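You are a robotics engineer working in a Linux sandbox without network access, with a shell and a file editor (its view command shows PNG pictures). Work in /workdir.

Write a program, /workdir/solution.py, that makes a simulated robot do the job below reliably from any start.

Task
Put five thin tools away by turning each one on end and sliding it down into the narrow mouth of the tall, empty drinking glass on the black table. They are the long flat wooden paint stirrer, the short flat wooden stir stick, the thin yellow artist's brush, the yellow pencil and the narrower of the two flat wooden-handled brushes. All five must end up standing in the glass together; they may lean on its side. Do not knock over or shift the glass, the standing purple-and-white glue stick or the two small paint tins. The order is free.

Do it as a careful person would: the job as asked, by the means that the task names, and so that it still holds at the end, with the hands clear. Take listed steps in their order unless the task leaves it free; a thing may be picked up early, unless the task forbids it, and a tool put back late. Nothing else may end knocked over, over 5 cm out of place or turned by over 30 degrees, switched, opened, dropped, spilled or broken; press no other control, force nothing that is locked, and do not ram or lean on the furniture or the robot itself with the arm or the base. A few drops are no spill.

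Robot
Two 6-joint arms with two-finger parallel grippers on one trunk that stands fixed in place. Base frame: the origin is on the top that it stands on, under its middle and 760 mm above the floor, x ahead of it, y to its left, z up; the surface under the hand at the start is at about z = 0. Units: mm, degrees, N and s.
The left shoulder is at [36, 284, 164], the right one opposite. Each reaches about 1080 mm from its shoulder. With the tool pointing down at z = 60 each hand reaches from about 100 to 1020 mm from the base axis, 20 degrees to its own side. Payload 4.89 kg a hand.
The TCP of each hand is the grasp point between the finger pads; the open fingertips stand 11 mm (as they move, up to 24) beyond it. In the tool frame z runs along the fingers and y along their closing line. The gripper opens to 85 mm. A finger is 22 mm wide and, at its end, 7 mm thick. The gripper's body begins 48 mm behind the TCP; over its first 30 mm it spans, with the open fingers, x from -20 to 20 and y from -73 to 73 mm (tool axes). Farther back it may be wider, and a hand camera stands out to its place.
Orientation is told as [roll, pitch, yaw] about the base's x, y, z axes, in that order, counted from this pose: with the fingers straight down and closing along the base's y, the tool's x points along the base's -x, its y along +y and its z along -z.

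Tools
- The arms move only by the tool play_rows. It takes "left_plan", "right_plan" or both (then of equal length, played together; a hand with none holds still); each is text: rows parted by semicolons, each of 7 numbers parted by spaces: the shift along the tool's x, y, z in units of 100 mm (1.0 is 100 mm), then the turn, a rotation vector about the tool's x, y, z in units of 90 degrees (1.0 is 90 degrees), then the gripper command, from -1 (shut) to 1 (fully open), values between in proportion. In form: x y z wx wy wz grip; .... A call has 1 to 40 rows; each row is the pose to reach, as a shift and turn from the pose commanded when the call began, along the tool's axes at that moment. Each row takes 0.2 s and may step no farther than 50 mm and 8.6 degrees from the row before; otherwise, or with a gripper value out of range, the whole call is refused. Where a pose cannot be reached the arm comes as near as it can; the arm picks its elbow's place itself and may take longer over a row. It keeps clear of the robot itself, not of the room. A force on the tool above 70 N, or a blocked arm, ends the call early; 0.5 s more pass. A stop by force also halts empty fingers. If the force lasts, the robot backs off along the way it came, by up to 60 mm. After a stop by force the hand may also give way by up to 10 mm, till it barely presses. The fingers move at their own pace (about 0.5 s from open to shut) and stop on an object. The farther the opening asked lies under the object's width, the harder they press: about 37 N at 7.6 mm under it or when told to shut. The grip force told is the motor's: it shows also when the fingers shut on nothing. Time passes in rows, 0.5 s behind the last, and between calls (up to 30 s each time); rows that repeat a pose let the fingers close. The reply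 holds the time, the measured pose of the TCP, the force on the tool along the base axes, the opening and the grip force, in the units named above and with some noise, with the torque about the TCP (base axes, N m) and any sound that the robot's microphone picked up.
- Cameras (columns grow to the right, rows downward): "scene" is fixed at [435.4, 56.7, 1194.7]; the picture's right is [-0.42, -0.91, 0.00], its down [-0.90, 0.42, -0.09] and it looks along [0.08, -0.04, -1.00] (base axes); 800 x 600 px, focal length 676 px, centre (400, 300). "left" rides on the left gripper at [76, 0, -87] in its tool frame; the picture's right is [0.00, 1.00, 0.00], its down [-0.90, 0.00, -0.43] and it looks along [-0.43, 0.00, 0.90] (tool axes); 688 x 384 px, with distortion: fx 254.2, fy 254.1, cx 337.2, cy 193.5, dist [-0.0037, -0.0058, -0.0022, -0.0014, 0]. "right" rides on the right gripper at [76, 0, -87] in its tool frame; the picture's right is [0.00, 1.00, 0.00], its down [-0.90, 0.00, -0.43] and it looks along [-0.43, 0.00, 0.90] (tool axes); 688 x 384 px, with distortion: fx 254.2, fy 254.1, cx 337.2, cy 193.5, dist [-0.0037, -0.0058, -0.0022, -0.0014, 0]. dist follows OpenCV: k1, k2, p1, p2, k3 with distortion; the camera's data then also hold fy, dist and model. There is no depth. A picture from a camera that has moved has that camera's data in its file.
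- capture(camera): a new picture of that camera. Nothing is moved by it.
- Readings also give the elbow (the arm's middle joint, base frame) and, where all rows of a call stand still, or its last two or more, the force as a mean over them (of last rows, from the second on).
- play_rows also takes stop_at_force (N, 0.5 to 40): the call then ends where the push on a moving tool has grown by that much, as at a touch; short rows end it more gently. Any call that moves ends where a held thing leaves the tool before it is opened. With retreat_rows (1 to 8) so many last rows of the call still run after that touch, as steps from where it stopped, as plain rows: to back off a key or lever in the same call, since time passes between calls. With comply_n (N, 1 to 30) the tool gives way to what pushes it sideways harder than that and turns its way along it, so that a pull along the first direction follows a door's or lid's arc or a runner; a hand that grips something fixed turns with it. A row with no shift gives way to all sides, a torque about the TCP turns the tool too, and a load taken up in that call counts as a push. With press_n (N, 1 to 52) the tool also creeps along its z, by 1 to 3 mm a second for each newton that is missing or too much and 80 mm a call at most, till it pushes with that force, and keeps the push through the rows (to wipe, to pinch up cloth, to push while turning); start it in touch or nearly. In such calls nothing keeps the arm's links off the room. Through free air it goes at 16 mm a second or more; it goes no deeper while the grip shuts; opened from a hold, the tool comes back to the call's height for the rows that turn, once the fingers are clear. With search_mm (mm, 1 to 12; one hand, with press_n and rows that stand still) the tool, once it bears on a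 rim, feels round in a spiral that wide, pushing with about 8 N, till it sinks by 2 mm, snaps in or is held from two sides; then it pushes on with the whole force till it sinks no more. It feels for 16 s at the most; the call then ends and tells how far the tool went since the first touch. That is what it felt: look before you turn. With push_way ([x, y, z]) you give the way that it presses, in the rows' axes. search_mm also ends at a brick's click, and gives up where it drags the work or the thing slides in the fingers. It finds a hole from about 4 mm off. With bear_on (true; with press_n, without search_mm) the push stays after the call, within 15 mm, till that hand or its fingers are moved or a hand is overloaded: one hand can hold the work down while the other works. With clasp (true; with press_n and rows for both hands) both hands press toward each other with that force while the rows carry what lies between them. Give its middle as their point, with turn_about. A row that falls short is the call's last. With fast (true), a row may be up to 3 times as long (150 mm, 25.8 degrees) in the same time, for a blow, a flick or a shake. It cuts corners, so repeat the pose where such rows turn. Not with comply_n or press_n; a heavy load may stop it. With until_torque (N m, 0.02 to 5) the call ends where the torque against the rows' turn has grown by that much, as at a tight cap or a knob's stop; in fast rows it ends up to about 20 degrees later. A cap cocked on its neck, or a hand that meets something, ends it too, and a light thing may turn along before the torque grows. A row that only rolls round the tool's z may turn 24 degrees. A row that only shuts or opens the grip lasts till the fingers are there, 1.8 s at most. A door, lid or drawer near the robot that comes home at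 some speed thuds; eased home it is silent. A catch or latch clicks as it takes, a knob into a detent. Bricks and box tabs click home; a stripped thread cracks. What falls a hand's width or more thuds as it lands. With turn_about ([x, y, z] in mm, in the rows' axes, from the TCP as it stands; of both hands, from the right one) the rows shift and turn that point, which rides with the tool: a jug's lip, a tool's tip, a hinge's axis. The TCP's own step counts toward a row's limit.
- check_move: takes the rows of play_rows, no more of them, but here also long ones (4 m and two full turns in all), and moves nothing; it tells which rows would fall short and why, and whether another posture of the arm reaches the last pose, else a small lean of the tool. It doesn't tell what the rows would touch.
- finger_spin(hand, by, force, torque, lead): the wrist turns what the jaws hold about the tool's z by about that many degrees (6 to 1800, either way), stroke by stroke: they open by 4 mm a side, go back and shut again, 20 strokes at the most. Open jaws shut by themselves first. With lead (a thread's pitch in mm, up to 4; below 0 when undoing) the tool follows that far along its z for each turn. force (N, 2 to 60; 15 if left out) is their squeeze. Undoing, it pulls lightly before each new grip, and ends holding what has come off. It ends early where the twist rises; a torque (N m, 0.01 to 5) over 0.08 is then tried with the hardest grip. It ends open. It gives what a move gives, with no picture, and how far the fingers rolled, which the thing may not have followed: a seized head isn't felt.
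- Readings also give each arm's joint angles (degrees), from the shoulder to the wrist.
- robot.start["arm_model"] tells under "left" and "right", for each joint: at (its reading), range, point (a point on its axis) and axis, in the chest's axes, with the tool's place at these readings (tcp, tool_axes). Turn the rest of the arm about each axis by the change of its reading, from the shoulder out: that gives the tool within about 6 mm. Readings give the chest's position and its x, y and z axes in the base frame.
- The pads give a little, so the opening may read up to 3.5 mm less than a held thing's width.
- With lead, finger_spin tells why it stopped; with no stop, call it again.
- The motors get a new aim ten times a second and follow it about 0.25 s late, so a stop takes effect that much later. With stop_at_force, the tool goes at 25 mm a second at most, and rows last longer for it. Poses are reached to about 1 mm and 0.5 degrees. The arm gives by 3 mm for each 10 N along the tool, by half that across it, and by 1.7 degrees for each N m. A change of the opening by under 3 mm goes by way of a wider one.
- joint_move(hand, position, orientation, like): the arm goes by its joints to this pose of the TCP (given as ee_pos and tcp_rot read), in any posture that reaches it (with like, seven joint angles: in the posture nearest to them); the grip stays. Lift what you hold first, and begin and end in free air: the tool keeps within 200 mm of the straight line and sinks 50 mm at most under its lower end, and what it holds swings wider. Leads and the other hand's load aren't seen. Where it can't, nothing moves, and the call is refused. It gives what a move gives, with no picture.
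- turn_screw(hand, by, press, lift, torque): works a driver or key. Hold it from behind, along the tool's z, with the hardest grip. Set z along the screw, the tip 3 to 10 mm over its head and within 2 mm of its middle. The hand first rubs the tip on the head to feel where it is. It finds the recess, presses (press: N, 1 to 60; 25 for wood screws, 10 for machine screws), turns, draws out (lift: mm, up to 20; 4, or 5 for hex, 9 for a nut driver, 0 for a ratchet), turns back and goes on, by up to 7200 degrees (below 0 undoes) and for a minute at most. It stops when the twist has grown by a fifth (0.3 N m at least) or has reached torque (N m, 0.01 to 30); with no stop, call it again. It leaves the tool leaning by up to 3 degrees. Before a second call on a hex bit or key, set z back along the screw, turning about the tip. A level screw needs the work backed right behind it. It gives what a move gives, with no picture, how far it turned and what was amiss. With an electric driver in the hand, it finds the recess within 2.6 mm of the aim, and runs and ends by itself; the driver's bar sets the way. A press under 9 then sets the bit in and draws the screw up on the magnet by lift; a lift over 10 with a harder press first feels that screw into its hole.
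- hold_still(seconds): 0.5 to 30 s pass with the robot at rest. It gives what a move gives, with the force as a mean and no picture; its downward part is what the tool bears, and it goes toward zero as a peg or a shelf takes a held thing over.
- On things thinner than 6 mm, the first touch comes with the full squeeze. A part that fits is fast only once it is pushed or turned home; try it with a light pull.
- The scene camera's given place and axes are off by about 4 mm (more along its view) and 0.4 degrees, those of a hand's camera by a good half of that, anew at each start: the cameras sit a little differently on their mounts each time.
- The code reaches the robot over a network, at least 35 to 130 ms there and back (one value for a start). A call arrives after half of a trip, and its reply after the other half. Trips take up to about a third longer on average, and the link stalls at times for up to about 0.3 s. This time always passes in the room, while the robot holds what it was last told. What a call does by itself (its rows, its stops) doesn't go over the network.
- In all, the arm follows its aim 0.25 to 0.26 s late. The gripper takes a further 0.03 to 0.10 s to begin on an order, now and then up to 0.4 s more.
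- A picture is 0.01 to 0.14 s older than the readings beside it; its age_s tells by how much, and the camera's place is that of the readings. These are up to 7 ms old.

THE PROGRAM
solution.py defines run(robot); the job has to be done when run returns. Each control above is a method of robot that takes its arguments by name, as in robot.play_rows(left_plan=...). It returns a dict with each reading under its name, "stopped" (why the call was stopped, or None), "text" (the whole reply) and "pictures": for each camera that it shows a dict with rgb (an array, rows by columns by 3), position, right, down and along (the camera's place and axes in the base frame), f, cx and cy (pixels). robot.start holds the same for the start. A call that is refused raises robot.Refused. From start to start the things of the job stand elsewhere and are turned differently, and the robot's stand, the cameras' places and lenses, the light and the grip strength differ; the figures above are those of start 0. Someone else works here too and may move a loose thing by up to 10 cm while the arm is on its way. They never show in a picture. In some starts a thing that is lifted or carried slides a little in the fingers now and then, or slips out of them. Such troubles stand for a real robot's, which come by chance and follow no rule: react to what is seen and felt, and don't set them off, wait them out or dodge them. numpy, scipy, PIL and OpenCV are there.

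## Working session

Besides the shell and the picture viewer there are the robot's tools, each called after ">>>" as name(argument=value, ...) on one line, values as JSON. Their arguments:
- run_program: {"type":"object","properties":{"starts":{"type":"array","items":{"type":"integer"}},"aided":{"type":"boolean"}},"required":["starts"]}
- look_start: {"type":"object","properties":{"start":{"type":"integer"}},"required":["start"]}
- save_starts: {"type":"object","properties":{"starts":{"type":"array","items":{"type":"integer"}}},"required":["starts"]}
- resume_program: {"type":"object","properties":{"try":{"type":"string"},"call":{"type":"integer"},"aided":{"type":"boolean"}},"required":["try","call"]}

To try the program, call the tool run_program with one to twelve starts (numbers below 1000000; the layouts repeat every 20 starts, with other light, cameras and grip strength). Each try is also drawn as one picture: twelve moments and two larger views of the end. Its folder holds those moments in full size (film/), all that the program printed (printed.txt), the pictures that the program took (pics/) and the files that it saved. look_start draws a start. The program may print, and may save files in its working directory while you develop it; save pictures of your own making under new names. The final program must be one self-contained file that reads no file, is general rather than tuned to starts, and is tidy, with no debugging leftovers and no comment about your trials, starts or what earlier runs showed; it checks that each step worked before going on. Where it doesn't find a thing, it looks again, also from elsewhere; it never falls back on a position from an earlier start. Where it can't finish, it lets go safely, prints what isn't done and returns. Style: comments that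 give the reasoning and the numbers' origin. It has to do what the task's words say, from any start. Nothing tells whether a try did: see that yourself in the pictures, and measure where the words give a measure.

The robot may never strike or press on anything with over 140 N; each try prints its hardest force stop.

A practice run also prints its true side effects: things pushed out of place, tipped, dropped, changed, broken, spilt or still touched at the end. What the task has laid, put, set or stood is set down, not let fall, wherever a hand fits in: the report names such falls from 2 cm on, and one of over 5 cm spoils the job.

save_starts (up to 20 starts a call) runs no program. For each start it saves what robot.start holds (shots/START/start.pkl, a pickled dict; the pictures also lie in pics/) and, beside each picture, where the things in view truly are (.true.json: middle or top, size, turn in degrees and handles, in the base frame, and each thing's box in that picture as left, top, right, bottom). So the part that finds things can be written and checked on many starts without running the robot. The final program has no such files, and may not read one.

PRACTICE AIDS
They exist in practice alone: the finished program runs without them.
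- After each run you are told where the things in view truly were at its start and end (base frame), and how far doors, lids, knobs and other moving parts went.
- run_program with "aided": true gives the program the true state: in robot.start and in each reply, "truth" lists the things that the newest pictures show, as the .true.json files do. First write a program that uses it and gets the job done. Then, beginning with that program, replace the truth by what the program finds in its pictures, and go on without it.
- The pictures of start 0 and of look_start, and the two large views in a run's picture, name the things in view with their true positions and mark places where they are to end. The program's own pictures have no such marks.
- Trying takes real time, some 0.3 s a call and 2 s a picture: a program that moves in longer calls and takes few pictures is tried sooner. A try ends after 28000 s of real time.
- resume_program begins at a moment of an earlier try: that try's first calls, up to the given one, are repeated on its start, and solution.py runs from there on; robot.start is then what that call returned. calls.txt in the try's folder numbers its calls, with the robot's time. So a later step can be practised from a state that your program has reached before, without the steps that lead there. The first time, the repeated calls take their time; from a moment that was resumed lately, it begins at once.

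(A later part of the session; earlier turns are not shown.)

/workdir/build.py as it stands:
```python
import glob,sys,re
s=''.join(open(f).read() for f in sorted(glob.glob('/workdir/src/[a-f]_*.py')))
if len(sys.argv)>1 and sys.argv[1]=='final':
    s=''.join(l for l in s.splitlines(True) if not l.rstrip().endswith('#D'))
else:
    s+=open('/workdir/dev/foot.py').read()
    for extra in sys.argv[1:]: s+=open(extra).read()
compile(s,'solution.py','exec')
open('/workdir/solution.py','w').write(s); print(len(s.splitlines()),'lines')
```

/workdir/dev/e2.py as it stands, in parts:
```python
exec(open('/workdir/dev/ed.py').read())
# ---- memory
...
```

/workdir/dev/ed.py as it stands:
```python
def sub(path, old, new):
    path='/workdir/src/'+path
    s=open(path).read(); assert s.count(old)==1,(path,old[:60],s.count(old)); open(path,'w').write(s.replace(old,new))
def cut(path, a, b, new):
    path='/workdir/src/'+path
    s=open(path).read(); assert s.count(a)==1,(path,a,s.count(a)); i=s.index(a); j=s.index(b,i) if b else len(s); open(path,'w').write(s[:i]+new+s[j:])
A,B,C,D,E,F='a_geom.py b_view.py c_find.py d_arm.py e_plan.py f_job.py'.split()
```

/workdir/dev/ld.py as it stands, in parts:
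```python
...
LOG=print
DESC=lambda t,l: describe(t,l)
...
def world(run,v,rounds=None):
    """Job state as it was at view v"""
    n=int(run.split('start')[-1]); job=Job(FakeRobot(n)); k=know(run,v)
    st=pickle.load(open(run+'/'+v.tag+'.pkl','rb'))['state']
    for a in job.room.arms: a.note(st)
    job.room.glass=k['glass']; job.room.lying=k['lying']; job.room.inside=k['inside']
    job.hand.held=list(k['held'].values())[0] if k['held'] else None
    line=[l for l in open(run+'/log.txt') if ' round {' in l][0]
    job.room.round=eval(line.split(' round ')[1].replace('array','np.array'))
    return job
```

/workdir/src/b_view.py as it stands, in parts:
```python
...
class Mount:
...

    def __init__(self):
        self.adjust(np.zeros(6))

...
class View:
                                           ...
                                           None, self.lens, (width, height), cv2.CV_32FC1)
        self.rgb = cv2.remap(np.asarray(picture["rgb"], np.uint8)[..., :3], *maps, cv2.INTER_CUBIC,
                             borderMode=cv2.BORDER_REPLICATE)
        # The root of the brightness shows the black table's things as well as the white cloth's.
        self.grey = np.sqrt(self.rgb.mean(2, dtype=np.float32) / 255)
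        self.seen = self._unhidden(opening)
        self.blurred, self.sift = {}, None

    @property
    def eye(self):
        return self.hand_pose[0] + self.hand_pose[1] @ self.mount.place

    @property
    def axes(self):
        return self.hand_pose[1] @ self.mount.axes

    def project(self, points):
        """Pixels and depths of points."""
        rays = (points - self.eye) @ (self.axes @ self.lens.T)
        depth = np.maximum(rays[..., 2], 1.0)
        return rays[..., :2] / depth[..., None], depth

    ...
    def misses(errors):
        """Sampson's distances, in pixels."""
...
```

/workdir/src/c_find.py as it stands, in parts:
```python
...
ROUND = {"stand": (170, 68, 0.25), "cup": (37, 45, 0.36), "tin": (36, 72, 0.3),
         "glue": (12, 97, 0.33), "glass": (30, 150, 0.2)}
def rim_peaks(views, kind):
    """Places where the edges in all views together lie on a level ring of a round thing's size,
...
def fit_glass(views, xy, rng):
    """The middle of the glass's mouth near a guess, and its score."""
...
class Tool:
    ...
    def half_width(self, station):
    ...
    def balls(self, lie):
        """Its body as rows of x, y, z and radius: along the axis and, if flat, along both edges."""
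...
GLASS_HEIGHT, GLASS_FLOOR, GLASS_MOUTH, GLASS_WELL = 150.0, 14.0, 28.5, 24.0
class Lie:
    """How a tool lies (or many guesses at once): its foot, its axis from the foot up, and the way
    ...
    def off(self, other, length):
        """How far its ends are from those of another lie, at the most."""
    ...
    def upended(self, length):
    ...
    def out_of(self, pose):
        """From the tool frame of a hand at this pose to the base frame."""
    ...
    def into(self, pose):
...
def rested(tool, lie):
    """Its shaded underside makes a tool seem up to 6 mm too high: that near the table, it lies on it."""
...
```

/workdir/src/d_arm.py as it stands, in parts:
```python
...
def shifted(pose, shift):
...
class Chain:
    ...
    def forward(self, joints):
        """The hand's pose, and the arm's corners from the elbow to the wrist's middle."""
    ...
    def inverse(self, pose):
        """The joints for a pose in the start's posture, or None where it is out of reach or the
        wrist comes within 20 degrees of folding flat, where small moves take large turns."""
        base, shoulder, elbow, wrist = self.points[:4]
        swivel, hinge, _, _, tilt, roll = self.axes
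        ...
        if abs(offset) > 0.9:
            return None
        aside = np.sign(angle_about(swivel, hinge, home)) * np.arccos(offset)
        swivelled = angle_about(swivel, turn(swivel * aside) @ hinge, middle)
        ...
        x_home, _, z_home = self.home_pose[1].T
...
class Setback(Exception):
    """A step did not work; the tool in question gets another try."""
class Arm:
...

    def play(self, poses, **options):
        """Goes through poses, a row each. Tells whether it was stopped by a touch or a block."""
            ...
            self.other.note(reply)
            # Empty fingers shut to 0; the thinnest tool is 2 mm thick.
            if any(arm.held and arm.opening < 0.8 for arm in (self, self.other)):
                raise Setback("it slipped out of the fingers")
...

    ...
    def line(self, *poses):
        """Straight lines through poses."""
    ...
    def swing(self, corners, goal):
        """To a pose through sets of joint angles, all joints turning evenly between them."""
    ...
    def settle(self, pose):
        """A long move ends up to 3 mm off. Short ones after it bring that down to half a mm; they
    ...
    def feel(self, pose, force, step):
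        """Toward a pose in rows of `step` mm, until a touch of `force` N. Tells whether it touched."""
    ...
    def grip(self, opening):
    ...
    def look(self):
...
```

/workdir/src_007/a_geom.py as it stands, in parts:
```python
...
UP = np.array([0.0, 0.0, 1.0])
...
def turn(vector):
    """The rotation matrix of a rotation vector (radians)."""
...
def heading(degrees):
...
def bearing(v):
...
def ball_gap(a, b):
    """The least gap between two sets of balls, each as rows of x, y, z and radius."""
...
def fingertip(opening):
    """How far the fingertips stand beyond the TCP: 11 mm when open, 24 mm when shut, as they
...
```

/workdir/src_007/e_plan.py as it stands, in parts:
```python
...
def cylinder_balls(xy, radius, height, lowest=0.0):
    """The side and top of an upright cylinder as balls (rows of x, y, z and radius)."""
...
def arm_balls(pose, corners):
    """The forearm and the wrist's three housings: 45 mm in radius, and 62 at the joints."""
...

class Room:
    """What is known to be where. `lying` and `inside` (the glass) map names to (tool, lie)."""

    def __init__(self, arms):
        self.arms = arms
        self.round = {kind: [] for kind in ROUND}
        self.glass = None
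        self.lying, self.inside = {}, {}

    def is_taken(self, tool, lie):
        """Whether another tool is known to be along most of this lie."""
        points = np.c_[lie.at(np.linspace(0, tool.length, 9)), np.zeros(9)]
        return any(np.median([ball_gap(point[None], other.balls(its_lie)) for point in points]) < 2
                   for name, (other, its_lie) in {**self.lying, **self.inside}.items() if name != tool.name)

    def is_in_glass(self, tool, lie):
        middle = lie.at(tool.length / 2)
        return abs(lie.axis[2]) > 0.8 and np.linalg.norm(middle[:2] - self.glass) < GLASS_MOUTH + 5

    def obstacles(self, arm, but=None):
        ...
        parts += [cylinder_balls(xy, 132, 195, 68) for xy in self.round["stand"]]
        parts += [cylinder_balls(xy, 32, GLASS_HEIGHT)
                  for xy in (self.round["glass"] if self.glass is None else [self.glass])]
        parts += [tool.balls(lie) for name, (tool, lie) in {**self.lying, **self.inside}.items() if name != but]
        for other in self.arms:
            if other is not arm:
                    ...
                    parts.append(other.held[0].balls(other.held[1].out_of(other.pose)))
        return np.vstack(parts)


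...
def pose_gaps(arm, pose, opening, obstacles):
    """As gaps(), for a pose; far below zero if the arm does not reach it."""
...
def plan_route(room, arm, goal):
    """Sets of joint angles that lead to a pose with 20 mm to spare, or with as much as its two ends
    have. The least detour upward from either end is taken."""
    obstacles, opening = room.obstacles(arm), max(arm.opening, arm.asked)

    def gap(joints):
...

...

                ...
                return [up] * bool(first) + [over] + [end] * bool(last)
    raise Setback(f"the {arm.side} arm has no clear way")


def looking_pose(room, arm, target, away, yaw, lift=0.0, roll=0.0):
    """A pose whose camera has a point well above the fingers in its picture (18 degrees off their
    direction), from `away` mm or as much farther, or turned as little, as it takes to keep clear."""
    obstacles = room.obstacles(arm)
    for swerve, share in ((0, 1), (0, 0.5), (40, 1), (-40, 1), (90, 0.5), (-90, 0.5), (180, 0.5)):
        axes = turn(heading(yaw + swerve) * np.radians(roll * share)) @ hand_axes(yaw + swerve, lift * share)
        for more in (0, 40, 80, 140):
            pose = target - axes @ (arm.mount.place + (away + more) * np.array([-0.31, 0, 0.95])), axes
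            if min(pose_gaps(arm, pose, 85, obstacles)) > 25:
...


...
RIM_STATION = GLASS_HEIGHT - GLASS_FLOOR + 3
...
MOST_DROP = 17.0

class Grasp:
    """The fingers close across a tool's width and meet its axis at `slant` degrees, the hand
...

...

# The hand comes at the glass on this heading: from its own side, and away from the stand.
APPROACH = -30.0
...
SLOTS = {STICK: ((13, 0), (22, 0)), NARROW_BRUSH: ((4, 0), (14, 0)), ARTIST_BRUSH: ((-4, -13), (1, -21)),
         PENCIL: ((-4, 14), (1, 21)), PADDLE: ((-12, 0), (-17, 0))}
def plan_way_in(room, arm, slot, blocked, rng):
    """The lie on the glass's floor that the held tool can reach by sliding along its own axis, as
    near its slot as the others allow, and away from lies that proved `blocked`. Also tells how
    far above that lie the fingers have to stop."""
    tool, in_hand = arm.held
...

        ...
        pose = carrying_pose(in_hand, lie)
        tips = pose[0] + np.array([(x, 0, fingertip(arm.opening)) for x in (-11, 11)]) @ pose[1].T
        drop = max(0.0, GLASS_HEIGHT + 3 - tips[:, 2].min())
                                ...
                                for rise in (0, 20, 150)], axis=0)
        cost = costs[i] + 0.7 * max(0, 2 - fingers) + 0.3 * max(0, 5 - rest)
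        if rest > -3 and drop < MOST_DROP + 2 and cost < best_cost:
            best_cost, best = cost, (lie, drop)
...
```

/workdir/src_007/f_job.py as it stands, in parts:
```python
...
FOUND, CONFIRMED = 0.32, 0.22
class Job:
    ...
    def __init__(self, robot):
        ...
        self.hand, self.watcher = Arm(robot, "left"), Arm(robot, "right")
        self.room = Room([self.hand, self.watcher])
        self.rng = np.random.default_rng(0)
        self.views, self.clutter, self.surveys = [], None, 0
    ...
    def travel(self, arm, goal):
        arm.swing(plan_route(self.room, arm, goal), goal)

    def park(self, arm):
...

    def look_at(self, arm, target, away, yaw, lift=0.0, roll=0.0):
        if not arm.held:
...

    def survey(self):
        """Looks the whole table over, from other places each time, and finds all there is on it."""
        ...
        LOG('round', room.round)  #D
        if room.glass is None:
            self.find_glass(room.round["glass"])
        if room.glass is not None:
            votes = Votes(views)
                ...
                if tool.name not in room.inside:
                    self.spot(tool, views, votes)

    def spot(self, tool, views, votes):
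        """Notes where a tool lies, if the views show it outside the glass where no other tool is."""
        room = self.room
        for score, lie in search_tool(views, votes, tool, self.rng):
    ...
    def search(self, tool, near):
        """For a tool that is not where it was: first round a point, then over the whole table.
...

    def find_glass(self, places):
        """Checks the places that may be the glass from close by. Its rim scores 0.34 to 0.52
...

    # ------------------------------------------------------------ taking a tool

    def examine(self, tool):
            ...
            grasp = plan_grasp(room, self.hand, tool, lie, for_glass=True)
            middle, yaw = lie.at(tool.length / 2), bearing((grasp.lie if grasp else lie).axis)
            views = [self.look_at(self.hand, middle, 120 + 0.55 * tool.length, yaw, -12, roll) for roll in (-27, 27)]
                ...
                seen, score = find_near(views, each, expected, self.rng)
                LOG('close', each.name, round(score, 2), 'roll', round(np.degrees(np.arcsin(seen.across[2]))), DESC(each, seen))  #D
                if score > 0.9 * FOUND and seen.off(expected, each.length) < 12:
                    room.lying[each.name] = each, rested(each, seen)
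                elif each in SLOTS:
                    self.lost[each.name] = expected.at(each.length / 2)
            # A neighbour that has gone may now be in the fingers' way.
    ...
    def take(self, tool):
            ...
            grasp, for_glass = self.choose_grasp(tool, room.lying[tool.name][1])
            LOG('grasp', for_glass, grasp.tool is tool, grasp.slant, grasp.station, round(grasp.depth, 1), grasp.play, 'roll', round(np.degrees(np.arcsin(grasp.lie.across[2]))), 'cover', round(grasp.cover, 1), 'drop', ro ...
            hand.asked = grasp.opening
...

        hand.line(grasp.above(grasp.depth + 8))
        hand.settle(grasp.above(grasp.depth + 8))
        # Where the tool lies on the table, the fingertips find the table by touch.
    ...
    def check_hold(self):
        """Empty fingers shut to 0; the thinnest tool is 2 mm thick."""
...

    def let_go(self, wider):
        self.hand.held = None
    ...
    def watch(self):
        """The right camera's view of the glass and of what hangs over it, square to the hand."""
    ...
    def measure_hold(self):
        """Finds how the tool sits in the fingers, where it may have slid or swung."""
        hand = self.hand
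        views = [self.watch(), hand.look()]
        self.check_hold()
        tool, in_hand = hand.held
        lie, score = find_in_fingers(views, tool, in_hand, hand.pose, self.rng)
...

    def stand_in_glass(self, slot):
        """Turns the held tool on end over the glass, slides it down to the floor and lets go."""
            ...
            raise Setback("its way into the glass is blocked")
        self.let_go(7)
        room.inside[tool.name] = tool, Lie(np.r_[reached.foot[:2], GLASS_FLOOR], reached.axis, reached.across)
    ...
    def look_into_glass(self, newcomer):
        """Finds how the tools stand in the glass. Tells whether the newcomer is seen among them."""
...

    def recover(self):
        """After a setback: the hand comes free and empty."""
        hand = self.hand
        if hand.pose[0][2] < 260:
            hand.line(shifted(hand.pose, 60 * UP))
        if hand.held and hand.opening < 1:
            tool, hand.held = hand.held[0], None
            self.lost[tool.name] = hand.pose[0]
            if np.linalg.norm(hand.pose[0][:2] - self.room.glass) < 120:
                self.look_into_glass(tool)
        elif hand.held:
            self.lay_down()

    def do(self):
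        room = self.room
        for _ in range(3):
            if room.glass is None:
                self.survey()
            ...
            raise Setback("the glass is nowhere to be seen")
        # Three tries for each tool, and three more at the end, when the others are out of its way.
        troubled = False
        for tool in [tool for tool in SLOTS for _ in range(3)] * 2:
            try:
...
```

```bash
cd /workdir && cat > dev/e3.py <<'E'
exec(open('/workdir/dev/ed.py').read())
# ---- room
cut(E,'class Room:','    def is_taken','''class Room:
    """What is known to be where. `lying` and `inside` (the glass) map names to (tool, lie)."""

    def __init__(self, arms):
        self.arms = arms
        self.round = {kind: [] for kind in ROUND}
        self.glass = None
        self.lying, self.inside = {}, {}
        self.doubts = []        # balls round places where something may stand
        self.bedded = set()     # the names of tools that seem to lie on something flat, as on the canvas
        self.misses = []        # where the fingers have failed to take a tool

    @property
    def top(self):
        """The height of the glass with all that stands in it."""
        return max([GLASS_HEIGHT] + [lie.at(tool.length)[2] for tool, lie in self.inside.values()])

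''')
sub(E,'''        parts += [cylinder_balls(xy, 32, GLASS_HEIGHT)
                  for xy in (self.round["glass"] if self.glass is None else [self.glass])]
''','''        parts += self.doubts + ([] if self.glass is None else [cylinder_balls(self.glass, 32, GLASS_HEIGHT)])
''')
sub(E,"        return np.vstack(parts)\n","        return np.vstack(parts)\n")
sub(E,'''have. The least detour upward from either end is taken."""''','''have; None if there are none. The least detour upward from either end is taken."""''')
sub(E,'''    raise Setback(f"the {arm.side} arm has no clear way")
''','''    return None
''')
cut(E,'def looking_pose','    obstacles = room.obstacles(arm)\n    for swerve','''# Where a camera has what it looks at (tool frame): well above the fingers in its picture, or
# 35 degrees to the side, which lets it look down on a thing without the hand being over it.
AHEAD, ASIDE = np.array([-0.31, 0, 0.95]), np.array([0, 0.57, 0.82])


def looking_pose(room, arm, target, away, yaw, lift=0.0, roll=0.0, sight=AHEAD):
    """A pose whose camera sees a point from `away` mm or as much farther, or turned as little, as
    it takes to keep clear."""
''')
sub(E,"(away + more) * np.array([-0.31, 0, 0.95]))","(away + more) * sight)")
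# ---- grasps
cut(E,'class Grasp:','# The hand comes at the glass on this heading','''def fingertip_low(pose, opening):
    """The height of the fingertips' lower corner."""
    return pose[0][2] + fingertip(opening) * pose[1][2, 2] - 11 * abs(pose[1][2, 0])


class Grasp:
    """The fingers close across a tool's width and meet its axis at `slant` degrees, the hand
    leaning toward its upper end, and the camera toward its foot unless `flipped`. The fingertips'
    deeper corner lies `depth` mm under the axis at `station`, or as deep as the surface under the
    tool allows; `play` is the gap at either side before closing."""

    def __init__(self, tool, lie, bedded, slant, station, depth, play, flipped=False):
        self.tool, self.lie, self.station, self.play = tool, lie, station, play
        self.choices = bedded, slant, station, depth, play, flipped
        # The fingertips stay half a mm above the surface.
        height = tool.thickness / 2 - 0.5 if bedded else (lie.at(station)[2] - 0.5) / max(lie.normal[2], 0.01)
        self.depth, self.on_surface = min(depth, height), height < depth
        sine, cosine = np.sin(np.radians(slant)), np.cos(np.radians(slant))
        # The other corner of the 22 mm wide fingertip is the lowest point once the tool is upright.
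        self.drop = max(0.0, RIM_STATION - (station - 22 * sine))
        # The stations that the pads cover, where a flat tool's whole edge counts.
        under = self.depth + tool.flat * tool.thickness / 2
        first = station - min(under * sine / max(cosine, 1e-6), 22 / sine - under * cosine / sine)
        last = station + under * cosine / sine
        self.cover = min(last, tool.solid[1]) - max(first, tool.solid[0])
        self.width = 2 * tool.half_width(np.linspace(first, last, 9)).max()
        self.opening = self.width + 2 * play
        x, z = cosine * lie.normal - sine * lie.axis, -sine * lie.normal - cosine * lie.axis
        corner = lie.at(station) - self.depth * lie.normal
        axes = np.column_stack([x, -lie.across if np.cross(z, x) @ lie.across < 0 else lie.across, z])
        self.pose = corner + 11 * x - fingertip(self.width) * z, axes * [-1, -1, 1] if flipped else axes

    def at(self, lie):
        """The same grasp for a slightly different lie."""
        return Grasp(self.tool, lie, *self.choices)

    def above(self, height):
        return shifted(self.pose, height * self.lie.normal)


def grasp_options(room, tool, lie, for_glass):
    """Grasps of a tool counted from one of its ends, with costs that count like mm of missing
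    clearance. For the glass the fingers take the upper end, at a slant that has the hand pointing
    14 to 35 degrees down at the mouth, since a level hand would bring the wrist near the table.
    Other grasps only serve to carry the tool to where there is room."""
    if for_glass:
        ways = product((55, 62, 69, 76), tool.solid[1] + np.array([10, 6, 2, -2, -6, -12]), [False])
    else:
        ways = product((90, 76, 69, 60, 50), np.arange(tool.solid[0] + 22, tool.solid[1], 6), (False, True))
    # The hand may lean to either side of a round tool, which gets a finger out of a narrow gap.
    for (slant, station, flipped), roll in product(ways, (0,) if tool.flat else (0, -20, 20, -45, 45)):
        # The end of a fingertip rides up over a thin tool on a surface, where its corner does not.
        if tool.thickness < 5 and slant > 70 \\
                or sum(np.linalg.norm(lie.at(station) - miss) < 12 for miss in room.misses) > 1:
            continue
        rolled = Lie(lie.foot, lie.axis, turn(lie.axis * np.radians(roll)) @ np.cross(UP, lie.axis))
        group = []
        for depth in (3.5, 6, 10, 15):
            if roll and lie.at(station)[2] < depth + 16:        # the lower finger would meet the table
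                break
            for play in (6, 4, 2.7, 2):
                grasp = Grasp(tool, rolled, tool.name in room.bedded, slant, station, depth, play, flipped)
                # The farther inside the pads a tool lies, the farther it may slide before it is lost.
                cost = 0.3 * max(0, 13 - grasp.cover) + 0.03 * max(0, 22 - grasp.cover) + 0.3 * (6 - play) \\
                    + 0.2 * max(0, 6 - grasp.depth) + 0.08 * (15 - grasp.depth) + 0.03 * abs(roll)
                if for_glass:
                    cost += 0.2 * grasp.drop + 0.03 * abs(slant - 62)
                else:
                    cost += 0.02 * (90 - slant) + 0.03 * abs(station - 11 - tool.length / 2) \\
                        + 2 * (not tool.may_stand) + flipped
                if grasp.cover > min(6, 1.5 * tool.thickness) and (grasp.drop <= MOST_DROP or not for_glass):
                    group.append((cost, grasp))
            if grasp.on_surface:
                break
        if group:
            yield sorted(group, key=lambda option: option[0])


def plan_grasp(room, arm, tool, lie, for_glass):
    """The best grasp that keeps clear of everything else, or None."""
    groups = [group for way_up, its_lie in ((tool, lie), (tool.upended, lie.upended(tool.length)))
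              if way_up.may_stand or not for_glass for group in grasp_options(room, way_up, its_lie, for_glass)]
    obstacles = room.obstacles(arm, but=tool.name)
    best_cost, best = np.inf, None
    for group in sorted(groups, key=lambda group: group[0][0]):
        for cost, grasp in group:
            rest = 0
            for height in (0, 15, 40):
                if cost >= best_cost:
                    break
                fingers, rest = pose_gaps(arm, grasp.above(height), grasp.opening, obstacles)
                # While another kind of grasp is left to try, a finger wants a gap 4.5 mm wider than
                # itself. As the last resort it may graze a neighbour, which gives way.
                tight = min(fingers - 1, fingers + grasp.play - 4.5) < 0 if for_glass else fingers < -0.5
                cost += np.inf if tight or rest < 0 else max(0, 4 - fingers) + 0.05 * max(0, 25 - rest)
            if cost < best_cost:
                best_cost, best = cost, grasp
            if rest < -12:      # the grasps of a group differ by less than that
                break
    return best


def carrying_pose(in_hand, lie):
    """The hand's pose that brings a held tool to a lie."""
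    axes = np.column_stack([lie.axis, lie.across, lie.normal]) @ np.vstack([in_hand.axis, in_hand.across, in_hand.normal])
    return lie.foot - axes @ in_hand.foot, axes


def plan_lay_down(room, arm, clutter):
    """A lie for the held tool on plain table or cloth near by, if possible with room to take it
    for the glass, and the hand's pose that brings it or the fingertips down there."""
    (tool, in_hand), (grid, marks) = arm.held, clutter
    now = in_hand.out_of(arm.pose)
    middles = np.c_[grid.xy[::6, ::6].reshape(-1, 2), np.full(grid.xy[::6, ::6].size // 2, tool.thickness / 2)]
    options = []
    for swerve in range(-180, 180, 20):
        axis = heading(bearing(-arm.pose[1][:, 0] * np.sign(-in_hand.axis[0])) + swerve)
        # 15 mm beyond either end and 30 mm to either side, for the fingers.
        patch = np.array([s * axis + t * np.cross(UP, axis) for t in (-30, -10, 10, 30)
                          for s in np.linspace(-1, 1, 15) * (tool.length / 2 + 15)])
        cells = ((middles[:, None] + patch)[..., :2] - grid.low) / grid.cell
        worst = ndimage.map_coordinates(marks, np.moveaxis(cells, -1, 0), order=0, cval=1).max(1)
        costs = np.linalg.norm(middles - now.at(tool.length / 2), axis=1) + abs(swerve) + 1500 * np.maximum(worst, 0.12)
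        options += [(costs[i], middles[i], axis) for i in np.flatnonzero(worst < 0.35)]
    options = sorted(options, key=lambda option: option[0])[:2000]
    # A flat tool that has turned its faces to the pads is set down askew, so that it tips over flat.
    roll = np.radians(20) * (tool.flat and arm.opening < 12)
    obstacles = room.obstacles(arm)
    for needs_room, (_, middle, axis) in product((True, False), options):
        lie = Lie(middle - axis * tool.length / 2, axis)
        if ball_gap(tool.balls(lie)[::5], obstacles) < 35:
            continue
        pose = carrying_pose(in_hand, Lie(lie.foot, axis, turn(axis * roll) @ lie.across))
        pose = shifted(pose, max(0.0, -fingertip_low(pose, arm.opening)) * UP)
        way_up, its_lie = (tool, lie) if tool.may_stand else (tool.upended, lie.upended(tool.length))
        then = Grasp(way_up, its_lie, False, 66, way_up.solid[1], 6, 6)
        if pose_gaps(arm, pose, arm.opening + 12, obstacles)[1] > 5 * needs_room \\
                and (not needs_room or min(pose_gaps(arm, then.pose, then.opening, obstacles)) > 8) \\
                and plan_route(room, arm, shifted(pose, 45 * UP)):
            return lie, pose
    raise Setback("there is no free place to lay it down")


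''')
sub(E,'''Also tells how
    far above that lie the fingers have to stop."""''','''Also tells how
    far above that lie the fingers have to stop; below zero, how much deeper they could go."""''')
cut(E,"        tips = pose[0] + np.array(","        cost = costs[i]",'''        drop = max(-10.0, GLASS_HEIGHT + 3 - fingertip_low(pose, arm.opening))
        fingers, rest = np.min([pose_gaps(arm, shifted(pose, (max(drop, 0) + rise) * lie.axis), arm.opening + 7, obstacles)
                                for rise in (0, 20, 150)], axis=0)
''')
sub(E,"drop < MOST_DROP + 2 and","drop < MOST_DROP + 6 and")

# ---- job
sub(F,'''        self.room = Room([self.hand, self.watcher])
''','''        self.hand.other, self.watcher.other = self.watcher, self.hand
        self.room = Room()
''')
sub(E,'''    def __init__(self, arms):
        self.arms = arms
''','''    def __init__(self):
''')
cut(E,'        for other in self.arms:','        return np.vstack(parts)','''        other = arm.other
        hand = np.array([(0, -40, -5, 32), (0, 40, -5, 32), (0, -35, -55, 45), (0, 35, -55, 45),
                         (0, 0, -110, 50), (-45, 0, -100, 28), (75, 0, -100, 42)], float)
        parts += [arm_balls(other.pose, other.chain.forward(other.joints)[1]),
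                  np.c_[other.pose[0] + hand[:, :3] @ other.pose[1].T, hand[:, 3]]]
        if other.held:
            parts.append(other.held[0].balls(other.held[1].out_of(other.pose)))
''')
sub(F,'''        arm.swing(plan_route(self.room, arm, goal), goal)
''','''        route = plan_route(self.room, arm, goal)
        if route is None:
            raise Setback(f"the {arm.side} arm has no clear way")
        arm.swing(route, goal)
''')
cut(F,'    def look_at(','    def survey','''    def look_at(self, arm, target, *how, **options):
        """A view of a point; see looking_pose()."""
        arm.asked = 85.0
        self.travel(arm, looking_pose(self.room, arm, target, *how, **options))
        return arm.look()

''')
sub(F,'''        if room.glass is None:
            self.find_glass(room.round["glass"])
''','''        if room.glass is None:
            self.find_glass(self.hand, room.round["glass"])
''')
sub(F,'''                    self.spot(tool, views, votes)

''','''                    self.spot(tool, views, votes)
        for view in views:      # only their features are needed from now on
            view.blurred.clear()

''')
cut(F,'    def find_glass(','    # ------------------------------------------------------------ taking a tool','''    def find_glass(self, arm, places):
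        """Checks the places that may be the glass from close by, and tells whether one of them is.
        Its rim scores 0.34 to 0.57 there, and anything else up to 0.22."""
        room, best, least = self.room, None, 0.25
        room.doubts = [cylinder_balls(xy, 32 + 8 * bool(room.inside), room.top) for xy in places]
        for xy in places[:4]:
            try:
                views = [self.look_at(arm, np.r_[xy, GLASS_HEIGHT], 190, yaw, lift, roll)
                         for yaw, lift, roll in ((0, 5, 0), (0, -18, 25), (0, -18, -25))]
            except Setback:     # out of reach
                continue
            xy, score = fit_glass(views, xy, self.rng)
            LOG('glass', xy, score)  #D
            if score > least:
                best, least = xy, score
            if score > 0.33:
                break
        if best is not None:
            for _, lie in room.inside.values():
                lie.foot[:2] += best - room.glass
            room.glass, room.doubts = best, []
        return best is not None

''')
sub(F,'''            middle, yaw = lie.at(tool.length / 2), bearing((grasp.lie if grasp else lie).axis)''','''            middle, yaw = lie.at(tool.length / 2), bearing((grasp.lie if grasp else lie).axis)''')
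sub(F,'''                LOG('close', each.name, round(score, 2), 'roll', round(np.degrees(np.arcsin(seen.across[2]))), DESC(each, seen))  #D
                if score > 0.9 * FOUND and seen.off(expected, each.length) < 12:
                    room.lying[each.name] = each, rested(each, seen)
''','''                LOG('close', each.name, round(score, 2), 'roll', round(np.degrees(np.arcsin(seen.across[2]))), DESC(each, seen))  #D
                seen = rested(each, seen)
                if score > 0.9 * FOUND and seen.off(expected, each.length) < 12:
                    room.lying[each.name] = each, seen
''')
sub(F,"grasp.slant, grasp.station, round(grasp.depth, 1), grasp.play,","grasp.choices, round(grasp.depth, 1),")
cut(F,"        hand.line(grasp.above(grasp.depth + 8))\n","    def let_go(",'''        self.close_on(grasp)
        del room.lying[tool.name]
        room.bedded.discard(tool.name)
        lifted = shifted(hand.pose, 25 * grasp.lie.normal)
        hand.line(lifted, shifted(lifted, 25 * UP))
        room.misses.clear()
        hand.look()  #D
        # Less than its width between the pads means that it has turned over.
        return for_glass and hand.opening > grasp.width - 3.5

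    def close_on(self, grasp):
        """Goes down round a tool and shuts the fingers on it."""
        hand, room, lie = self.hand, self.room, grasp.lie
        room.misses.append(lie.at(grasp.station))       # until the tool is lifted
        hand.line(grasp.above(grasp.depth + 8))
        hand.settle(grasp.above(grasp.depth + 8))
        # The fingertips find the surface under a tool by touch. The table's height is known well,
        # that of anything else only from the pictures.
        hand.feel(grasp.above(-4 * grasp.on_surface), force=2.5, step=1.0)
        early = (hand.pose[0] - grasp.pose[0]) @ lie.normal
        LOG('down', (hand.pose[0] - grasp.pose[0]) @ np.column_stack([lie.axis, lie.across, lie.normal]), hand.force)  #D
        if early > (4.5 if grasp.tool.name in room.bedded else 2.5):
            room.bedded.add(grasp.tool.name)
            hand.line(grasp.above(40))
            raise Setback("the fingers met something on the way down")
        hand.grip(0)
        LOG('shut', hand.opening, grasp.width, hand.force)  #D
        if not 0.8 < hand.opening < grasp.width + 3.5:
            hand.grip(grasp.opening)
            hand.line(grasp.above(40))
            raise Setback("the fingers did not close on it")
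        # Closing has brought it midway between the fingers.
        in_hand = lie.into(hand.pose)
        hand.held = grasp.tool, Lie(in_hand.foot * [1, 0, 1], in_hand.axis * [1, 0, 1], in_hand.across * [0, 1, 0])

    def lay_down(self):
        """Lays the held tool flat on a free place."""
        hand = self.hand
        tool = hand.held[0]
        self.park(self.watcher)
        lie, pose = plan_lay_down(self.room, hand, self.clutter)
        LOG('lay down', DESC(tool, lie))  #D
        self.travel(hand, shifted(pose, 45 * UP))
        touched = hand.feel(shifted(pose, 12 * UP), force=2.5, step=5) \\
            or hand.feel(shifted(pose, -3 * UP), force=2.5, step=1.5)
        if touched and hand.pose[0][2] > pose[0][2] + 10:
            # One end has come down first. A firmer push swings it flat between the pads.
            hand.feel(shifted(pose, 3 * UP), force=8, step=1.5)
        LOG('laid', touched, hand.pose[0] - pose[0], hand.force)  #D
        if touched:
            hand.line(shifted(hand.pose, 1.0 * UP))
        self.let_go(12)
        self.room.lying[tool.name] = (tool, lie) if tool in SLOTS else (tool.upended, lie.upended(tool.length))
        hand.line(shifted(hand.pose, 50 * UP))

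''')
sub(F,"        views = [self.watch(), hand.look()]\n        self.check_hold()\n","        views = [self.watch(), hand.look()]\n")
cut(F,"    def stand_in_glass(","        self.let_go(7)",'''    def glass_has_stayed(self):
        """The right camera looks down on the rim, past the hand that waits over it."""
        glass = self.room.glass
        view = self.look_at(self.watcher, np.r_[glass, GLASS_HEIGHT], 230, APPROACH, sight=ASIDE)
        xy, score = fit_glass([view], glass, self.rng)
        LOG('glass check', round(score, 2), xy - glass, np.linalg.norm(view.eye - np.r_[glass, GLASS_HEIGHT]).round())  #D
        return score > 0.2 and np.linalg.norm(xy - glass) < 4

    def follow_glass(self):
        """Finds the glass again, within the 10 cm that it may have been moved."""
        was = self.room.glass
        self.park(self.hand)
        views = [self.look_at(self.watcher, np.r_[was, GLASS_HEIGHT], 300, yaw, lift, roll)
                 for yaw, lift, roll in ((0, 10, 0), (0, -18, 25), (0, -18, -25), (60, -25, 0))]
        places = [xy for _, xy in rim_peaks(views, "glass") if np.linalg.norm(xy - was) < 130]
        if not self.find_glass(self.watcher, places + [was]):
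            raise Setback("the glass is not where it was")
        self.park(self.watcher)

    def hover(self, slot):
        """Turns the held tool on end over the glass, its foot above all that stands in there."""
        lie, _ = plan_way_in(self.room, self.hand, slot, [], self.rng)
        rise = self.room.top - GLASS_FLOOR + 25
        self.travel(self.hand, shifted(carrying_pose(self.hand.held[1], lie), rise * lie.axis))

    def stand_in_glass(self, slot):
        """Slides the held tool down to the glass's floor and lets go."""
        hand, room = self.hand, self.room
        self.hover(slot)
        if not self.glass_has_stayed():
            self.follow_glass()
            self.hover(slot)
        blocked = []
        for _ in range(4):
            self.measure_hold()
            tool, in_hand = hand.held
            lie, drop = plan_way_in(room, hand, slot, blocked, self.rng)
            pose = carrying_pose(in_hand, lie)
            entry = shifted(pose, (room.top - GLASS_FLOOR + 12) * lie.axis)
            hand.line(entry)
            hand.settle(entry)
            # Long rows for most of the way, short ones for a gentle touch of the floor.
            if not hand.feel(shifted(pose, (max(drop, 0) + 10) * lie.axis), force=2.0, step=7):
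                hand.feel(shifted(pose, drop * lie.axis), force=2.0, step=1.2)
            reached = in_hand.out_of(hand.pose)
            LOG('inserted', reached.foot - lie.foot, hand.force, DESC(tool, reached))  #D
            if reached.foot[2] < GLASS_FLOOR + max(MOST_DROP, drop + 4):
                break
            blocked.append(lie)
            hand.line(shifted(hand.pose, (room.top + 25 - reached.foot[2]) * lie.axis))
        else:
            raise Setback("its way into the glass is blocked")
''')
cut(F,"    def recover(self):","    def do(self):",'''    def recover(self):
        """After a setback: the hand comes free and empty, and what it has dropped is looked for."""
        hand, room = self.hand, self.room
        dropped = None
        if hand.held and hand.is_empty:
            dropped, hand.held = hand.held[0] if hand.held[0] in SLOTS else hand.held[0].upended, None
            # Until it is found, it may as well have come to stand in the glass or against it.
            room.doubts = [cylinder_balls(room.glass, 45, GLASS_FLOOR + dropped.length)]
            room.lying.pop(dropped.name, None)
        if hand.pose[0][2] < 260:
            hand.line(shifted(hand.pose, 60 * UP))
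        if hand.held:
            self.lay_down()
        elif dropped and (self.search(dropped, hand.pose[0]) or self.look_into_glass(dropped)):
            room.doubts = []

''')
sub(F,'''        # Three tries for each tool, and three more at the end, when the others are out of its way.
        troubled = False
        for tool in [tool for tool in SLOTS for _ in range(3)] * 2:''','''        # Six tries for each tool, and four more at the end, when the others are out of its way.
        troubled = False
        for tool in [tool for tries in (6, 4) for tool in SLOTS for _ in range(tries)]:''')
sub(D,'''            # Empty fingers shut to 0; the thinnest tool is 2 mm thick.
            if any(arm.held and arm.opening < 0.8 for arm in (self, self.other)):''','''            if any(arm.held and arm.is_empty for arm in (self, self.other)):''')
sub(D,'''    def play(self, poses''','''    @property
    def is_empty(self):
        """Of shut fingers: they read up to 0.3 mm on nothing, and 1.5 on the thinnest tool."""
        return self.opening < 0.8

    def play(self, poses''')
sub(F,"if not 0.8 < hand.opening < grasp.width + 3.5:","if hand.is_empty or hand.opening > grasp.width + 3.5:")
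E
python3 dev/e3.py; sed -i 's/for a in job.room.arms: a.note(st)/for a in (job.hand,job.watcher): a.note(st)/' dev/ld.py; grep -n "check_hold\|on_table\|\.slant" src/*.py; python3 build.py
```

```text
1688 lines
```

```bash
cd /workdir; ls; wc -l src/*.py; cat src/a_*.py src/b_*.py
```

```text
build.py
cache
dev
lg.sh
pics
runs
shots
solution.py
src
src_007
start0
tab.py
   61 src/a_geom.py
  160 src/b_view.py
  428 src/c_find.py
  182 src/d_arm.py
  369 src/e_plan.py
  430 src/f_job.py
 1630 total
from itertools import product

import cv2
import numpy as np
from scipy import ndimage
from scipy.optimize import least_squares
from scipy.spatial.distance import cdist
from scipy.spatial.transform import Rotation

# ---------------------------------------------------------------- geometry
# Lengths are in mm, in the base frame unless a comment says "tool frame". A pose of a hand is
# (position, 3x3 matrix whose columns are the tool's axes).

UP = np.array([0.0, 0.0, 1.0])
HAND_DOWN = np.diag([-1.0, 1.0, -1.0])      # the tool's axes at roll = pitch = yaw = 0


def unit(v):
    v = np.asarray(v, float)
    return v / np.maximum(np.linalg.norm(v, axis=-1, keepdims=True), 1e-9)


def turn(vector):
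    """The rotation matrix of a rotation vector (radians)."""
    return cv2.Rodrigues(np.asarray(vector, float))[0]


def turn_between(a, b):
    """The rotation vector, in the axes a, that takes the axes a to the axes b."""
    return Rotation.from_matrix(a.T @ b).as_rotvec()


def heading(degrees):
    return np.array([np.cos(np.radians(degrees)), np.sin(np.radians(degrees)), 0.0 * degrees])


def bearing(v):
    return np.degrees(np.arctan2(v[1], v[0]))


def hand_axes(yaw, lift=0.0):
    """Fingers down, then raised by `lift` degrees toward the heading `yaw`; the camera trails."""
    return turn(UP * np.radians(yaw)) @ turn([0, -np.radians(lift), 0]) @ HAND_DOWN


def ramp(x, zero, one):
    """A soft threshold: 0 at `zero`, 1 at `one`."""
    return np.clip((x - zero) / (one - zero), 0, 1)


def ball_gap(a, b):
    """The least gap between two sets of balls, each as rows of x, y, z and radius."""
    return float(np.min(cdist(a[:, :3], b[:, :3]) - a[:, 3:] - b[:, 3], initial=999))


def fingertip(opening):
    """How far the fingertips stand beyond the TCP: 11 mm when open, 24 mm when shut, as they
    swing on parallel links 57 mm long."""
    return min(24.0, np.sqrt(57.1 ** 2 - (opening / 2 - 4.9) ** 2) - 32.0)


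# ---------------------------------------------------------------- pictures

class Mount:
    """Where a hand camera sits, in the tool frame: as given, plus what calibrate() finds."""

    PLACE = np.array([75.7, 0.0, -87.0])
    AXES = np.column_stack([[0, 1, 0], unit([-0.902, 0, -0.431]), unit([-0.431, 0, 0.902])])

    def __init__(self):
        self.adjust(np.zeros(6))

    def adjust(self, error):
        """error: a shift, and a turn in mm at 200 mm, so that both weigh alike in a fit."""
        self.error = np.array(error)
        self.place = self.PLACE + error[:3]
        self.axes = self.AXES @ turn(error[3:] / 200)


class View:
    """A hand camera's picture without its distortion, with the hand's pose when it was taken."""

    def __init__(self, picture, hand_pose, opening, mount):
        self.hand_pose, self.mount = hand_pose, mount
        # The given centre counts from the picture's corner, OpenCV from the first pixel's middle.
        self.lens = np.array([[picture["f"], 0, picture["cx"] - 0.5],
                              [0, picture.get("fy", picture["f"]), picture["cy"] - 0.5], [0, 0, 1]])
        height, width = picture["rgb"].shape[:2]
        maps = cv2.initUndistortRectifyMap(self.lens, np.asarray(picture.get("dist", np.zeros(5)), float),
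                                           None, self.lens, (width, height), cv2.CV_32FC1)
        self.rgb = cv2.remap(np.asarray(picture["rgb"], np.uint8)[..., :3], *maps, cv2.INTER_CUBIC,
                             borderMode=cv2.BORDER_REPLICATE)
        # The root of the brightness shows the black table's things as well as the white cloth's.
        self.grey = np.sqrt(self.rgb.mean(2, dtype=np.float32) / 255)
        self.seen = self._unhidden(opening)
        self.blurred, self.sift = {}, None

    @property
    def eye(self):
        return self.hand_pose[0] + self.hand_pose[1] @ self.mount.place

    @property
    def axes(self):
        return self.hand_pose[1] @ self.mount.axes

    def project(self, points):
        """Pixels and depths of points."""
        rays = (points - self.eye) @ (self.axes @ self.lens.T)
        depth = np.maximum(rays[..., 2], 1.0)
        return rays[..., :2] / depth[..., None], depth

    def _unhidden(self, opening):
        """1 where the room shows, 0 on the hand's own fingers, links and palm."""
        seen = np.zeros(self.grey.shape, np.uint8)
        seen[2:-2, 2:-2] = 1
        half, tip = opening / 2, fingertip(opening)
        # Each part is the hull of (half width in x, y, z) in the tool frame, 2 mm too large.
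        parts = ([(12, half - 1, tip + 2), (12, half + 9, tip + 2), (12, half + 17, tip - 10),
                  (12, half - 1, tip - 40), (14, half + 22, tip - 40)],
                 [(20, half + 1, tip - 36), (13, half + 28, tip - 36), (20, half / 2 + 2, -45), (16, 76, -50)],
                 [(14, 0, -52), (14, 40, -52), (14, 0, -58), (14, 40, -58)])
        for part in parts:
            for side in (-1, 1):
                corners = np.array([(s * x, side * y, z) for x, y, z in part for s in (-1, 1)])
                pixels = self.project(self.hand_pose[0] + corners @ self.hand_pose[1].T)[0]
                cv2.fillConvexPoly(seen, cv2.convexHull(np.round(pixels).astype(np.int32)), 0)
        return seen.astype(np.float32)

    def sample(self, image, pixels):
        """Values of an image at pixels of any shape (..., 2); 0 outside of it."""
        flat = pixels.reshape(-1, 2).astype(np.float32)
        padded = np.zeros((-(-len(flat) // 1024) * 1024, 2), np.float32)
        padded[:len(flat)] = np.clip(flat, -9, 9999)
        values = cv2.remap(image, padded.reshape(-1, 1024, 2), None, cv2.INTER_LINEAR)
        return values.reshape(len(padded), -1)[:len(flat)].reshape(pixels.shape[:-1] + image.shape[2:])

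    def colours(self, blur):
        """Per pixel: grey, warmth (yellow against blue), redness (red against green), how far
        it is burnt out, and whether it is seen."""
        if blur not in self.blurred:
            rgb = cv2.GaussianBlur(self.rgb.astype(np.float32), (0, 0), blur)
            total = rgb.sum(2) + 30      # 30 keeps the grain of dark pixels from counting as colour
            tint = np.dstack([rgb @ np.float32([1, 1, -2]), rgb @ np.float32([1, -1, 0])]) / total[..., None]
            # The camera's colour cast is what the black table and the fingers show.
            dark = (total > 70) & (total < 230) & (np.abs(tint[..., 0]) < 0.13)
            if dark.any():
                tint -= np.median(tint[dark], axis=0)
            self.blurred[blur] = np.dstack([np.sqrt(rgb.mean(2) / 255), tint, ramp(rgb[..., 1], 235, 250),
                                            self.seen]).astype(np.float32)
        return self.blurred[blur]

    def features(self):
        """SIFT features: their rays in the camera's axes, and their descriptors."""
        if self.sift is None:
            sift = cv2.SIFT_create(contrastThreshold=0.015, enable_precise_upscale=True)
            points, descriptors = sift.detectAndCompute((self.grey * 255).astype(np.uint8),
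                                                        self.seen.astype(np.uint8))
            sharp = [i for i, p in enumerate(points) if p.size < 8]
            pixels = np.array([points[i].pt + (1,) for i in sharp]).reshape(-1, 3)
            self.sift = pixels @ np.linalg.inv(self.lens).T, descriptors[sharp] if sharp else None
        return self.sift


def calibrate(views, mounts):
    """Finds how the hand cameras sit on their mounts (off by about 2 mm and 0.2 degrees): the
    rays to a feature that two pictures share have to meet."""
    pairs = []
    for i, a in enumerate(views):
        for b in views[:i]:
            (rays_a, of_a), (rays_b, of_b) = a.features(), b.features()
            if min(len(rays_a), len(rays_b)) < 2 or np.linalg.norm(a.eye - b.eye) < 30:
                continue
            good = [m for m, n in cv2.BFMatcher().knnMatch(of_a, of_b, k=2) if m.distance < 0.8 * n.distance]
            if good:
                pairs.append((a, b, rays_a[[m.queryIdx for m in good]], rays_b[[m.trainIdx for m in good]]))
    if not pairs:
        return

    def misses(errors):
        """Sampson's distances, in pixels."""
        for mount, error in zip(mounts, errors.reshape(-1, 6)):
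            mount.adjust(error)
        out = []
        for a, b, rays_a, rays_b in pairs:
            base, in_a, in_b = unit(a.eye - b.eye), rays_a @ a.axes.T, rays_b @ b.axes.T
            line_a, line_b = np.cross(base, in_a), np.cross(base, in_b)
            slope = np.hypot(np.linalg.norm(line_a @ b.axes[:, :2], axis=1),
                             np.linalg.norm(line_b @ a.axes[:, :2], axis=1))
            out.append(a.lens[0, 0] * np.sum(line_a * in_b, 1) / slope)
        return np.concatenate(out)

    errors = np.concatenate([mount.error for mount in mounts])
    for gate in (5.0, 1.5):     # the mounts' errors explain up to 5 px; true matches end within 1.5
        near = np.abs(misses(errors)) < gate
        errors = least_squares(lambda e: np.r_[misses(e)[near], 0.1 * e], errors,
                               loss="cauchy", f_scale=0.4).x
    misses(errors)      # leaves the mounts at the result


class Grid:
    """Cells over the part of the table that the arms reach, indexed [x, y]."""

    def __init__(self, cell, low=(130, -480), high=(1180, 600)):
        self.cell, self.low = cell, np.array(low, float)
        self.shape = tuple(int(n) for n in (np.array(high) - self.low) // cell)
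        self.xy = self.low + cell * np.moveaxis(np.indices(self.shape), 0, -1)

    def warp(self, view, image, z):
        """An image laid onto the level plane at the height z."""
        plane = np.column_stack([[0, self.cell, 0], [self.cell, 0, 0], np.r_[self.low, z] - view.eye])
        return cv2.warpPerspective(image, view.lens @ view.axes.T @ plane, self.shape[::-1],
                                   flags=cv2.INTER_LINEAR | cv2.WARP_INVERSE_MAP)

    def weight(self, view, z):
        """How much a view counts for each cell: not where it is hidden, and less beyond 450 mm,
        where a pixel covers 2 mm and more."""
        away = np.sum((self.xy - view.eye[:2]) ** 2, -1) + (z - view.eye[2]) ** 2
        ahead = (self.xy - view.eye[:2]) @ view.axes[:2, 2] + (z - view.eye[2]) * view.axes[2, 2] > 50
        return (self.warp(view, view.seen, z) * np.minimum(1, 450 ** 2 / away) ** 1.5 * ahead).astype(np.float32)
```

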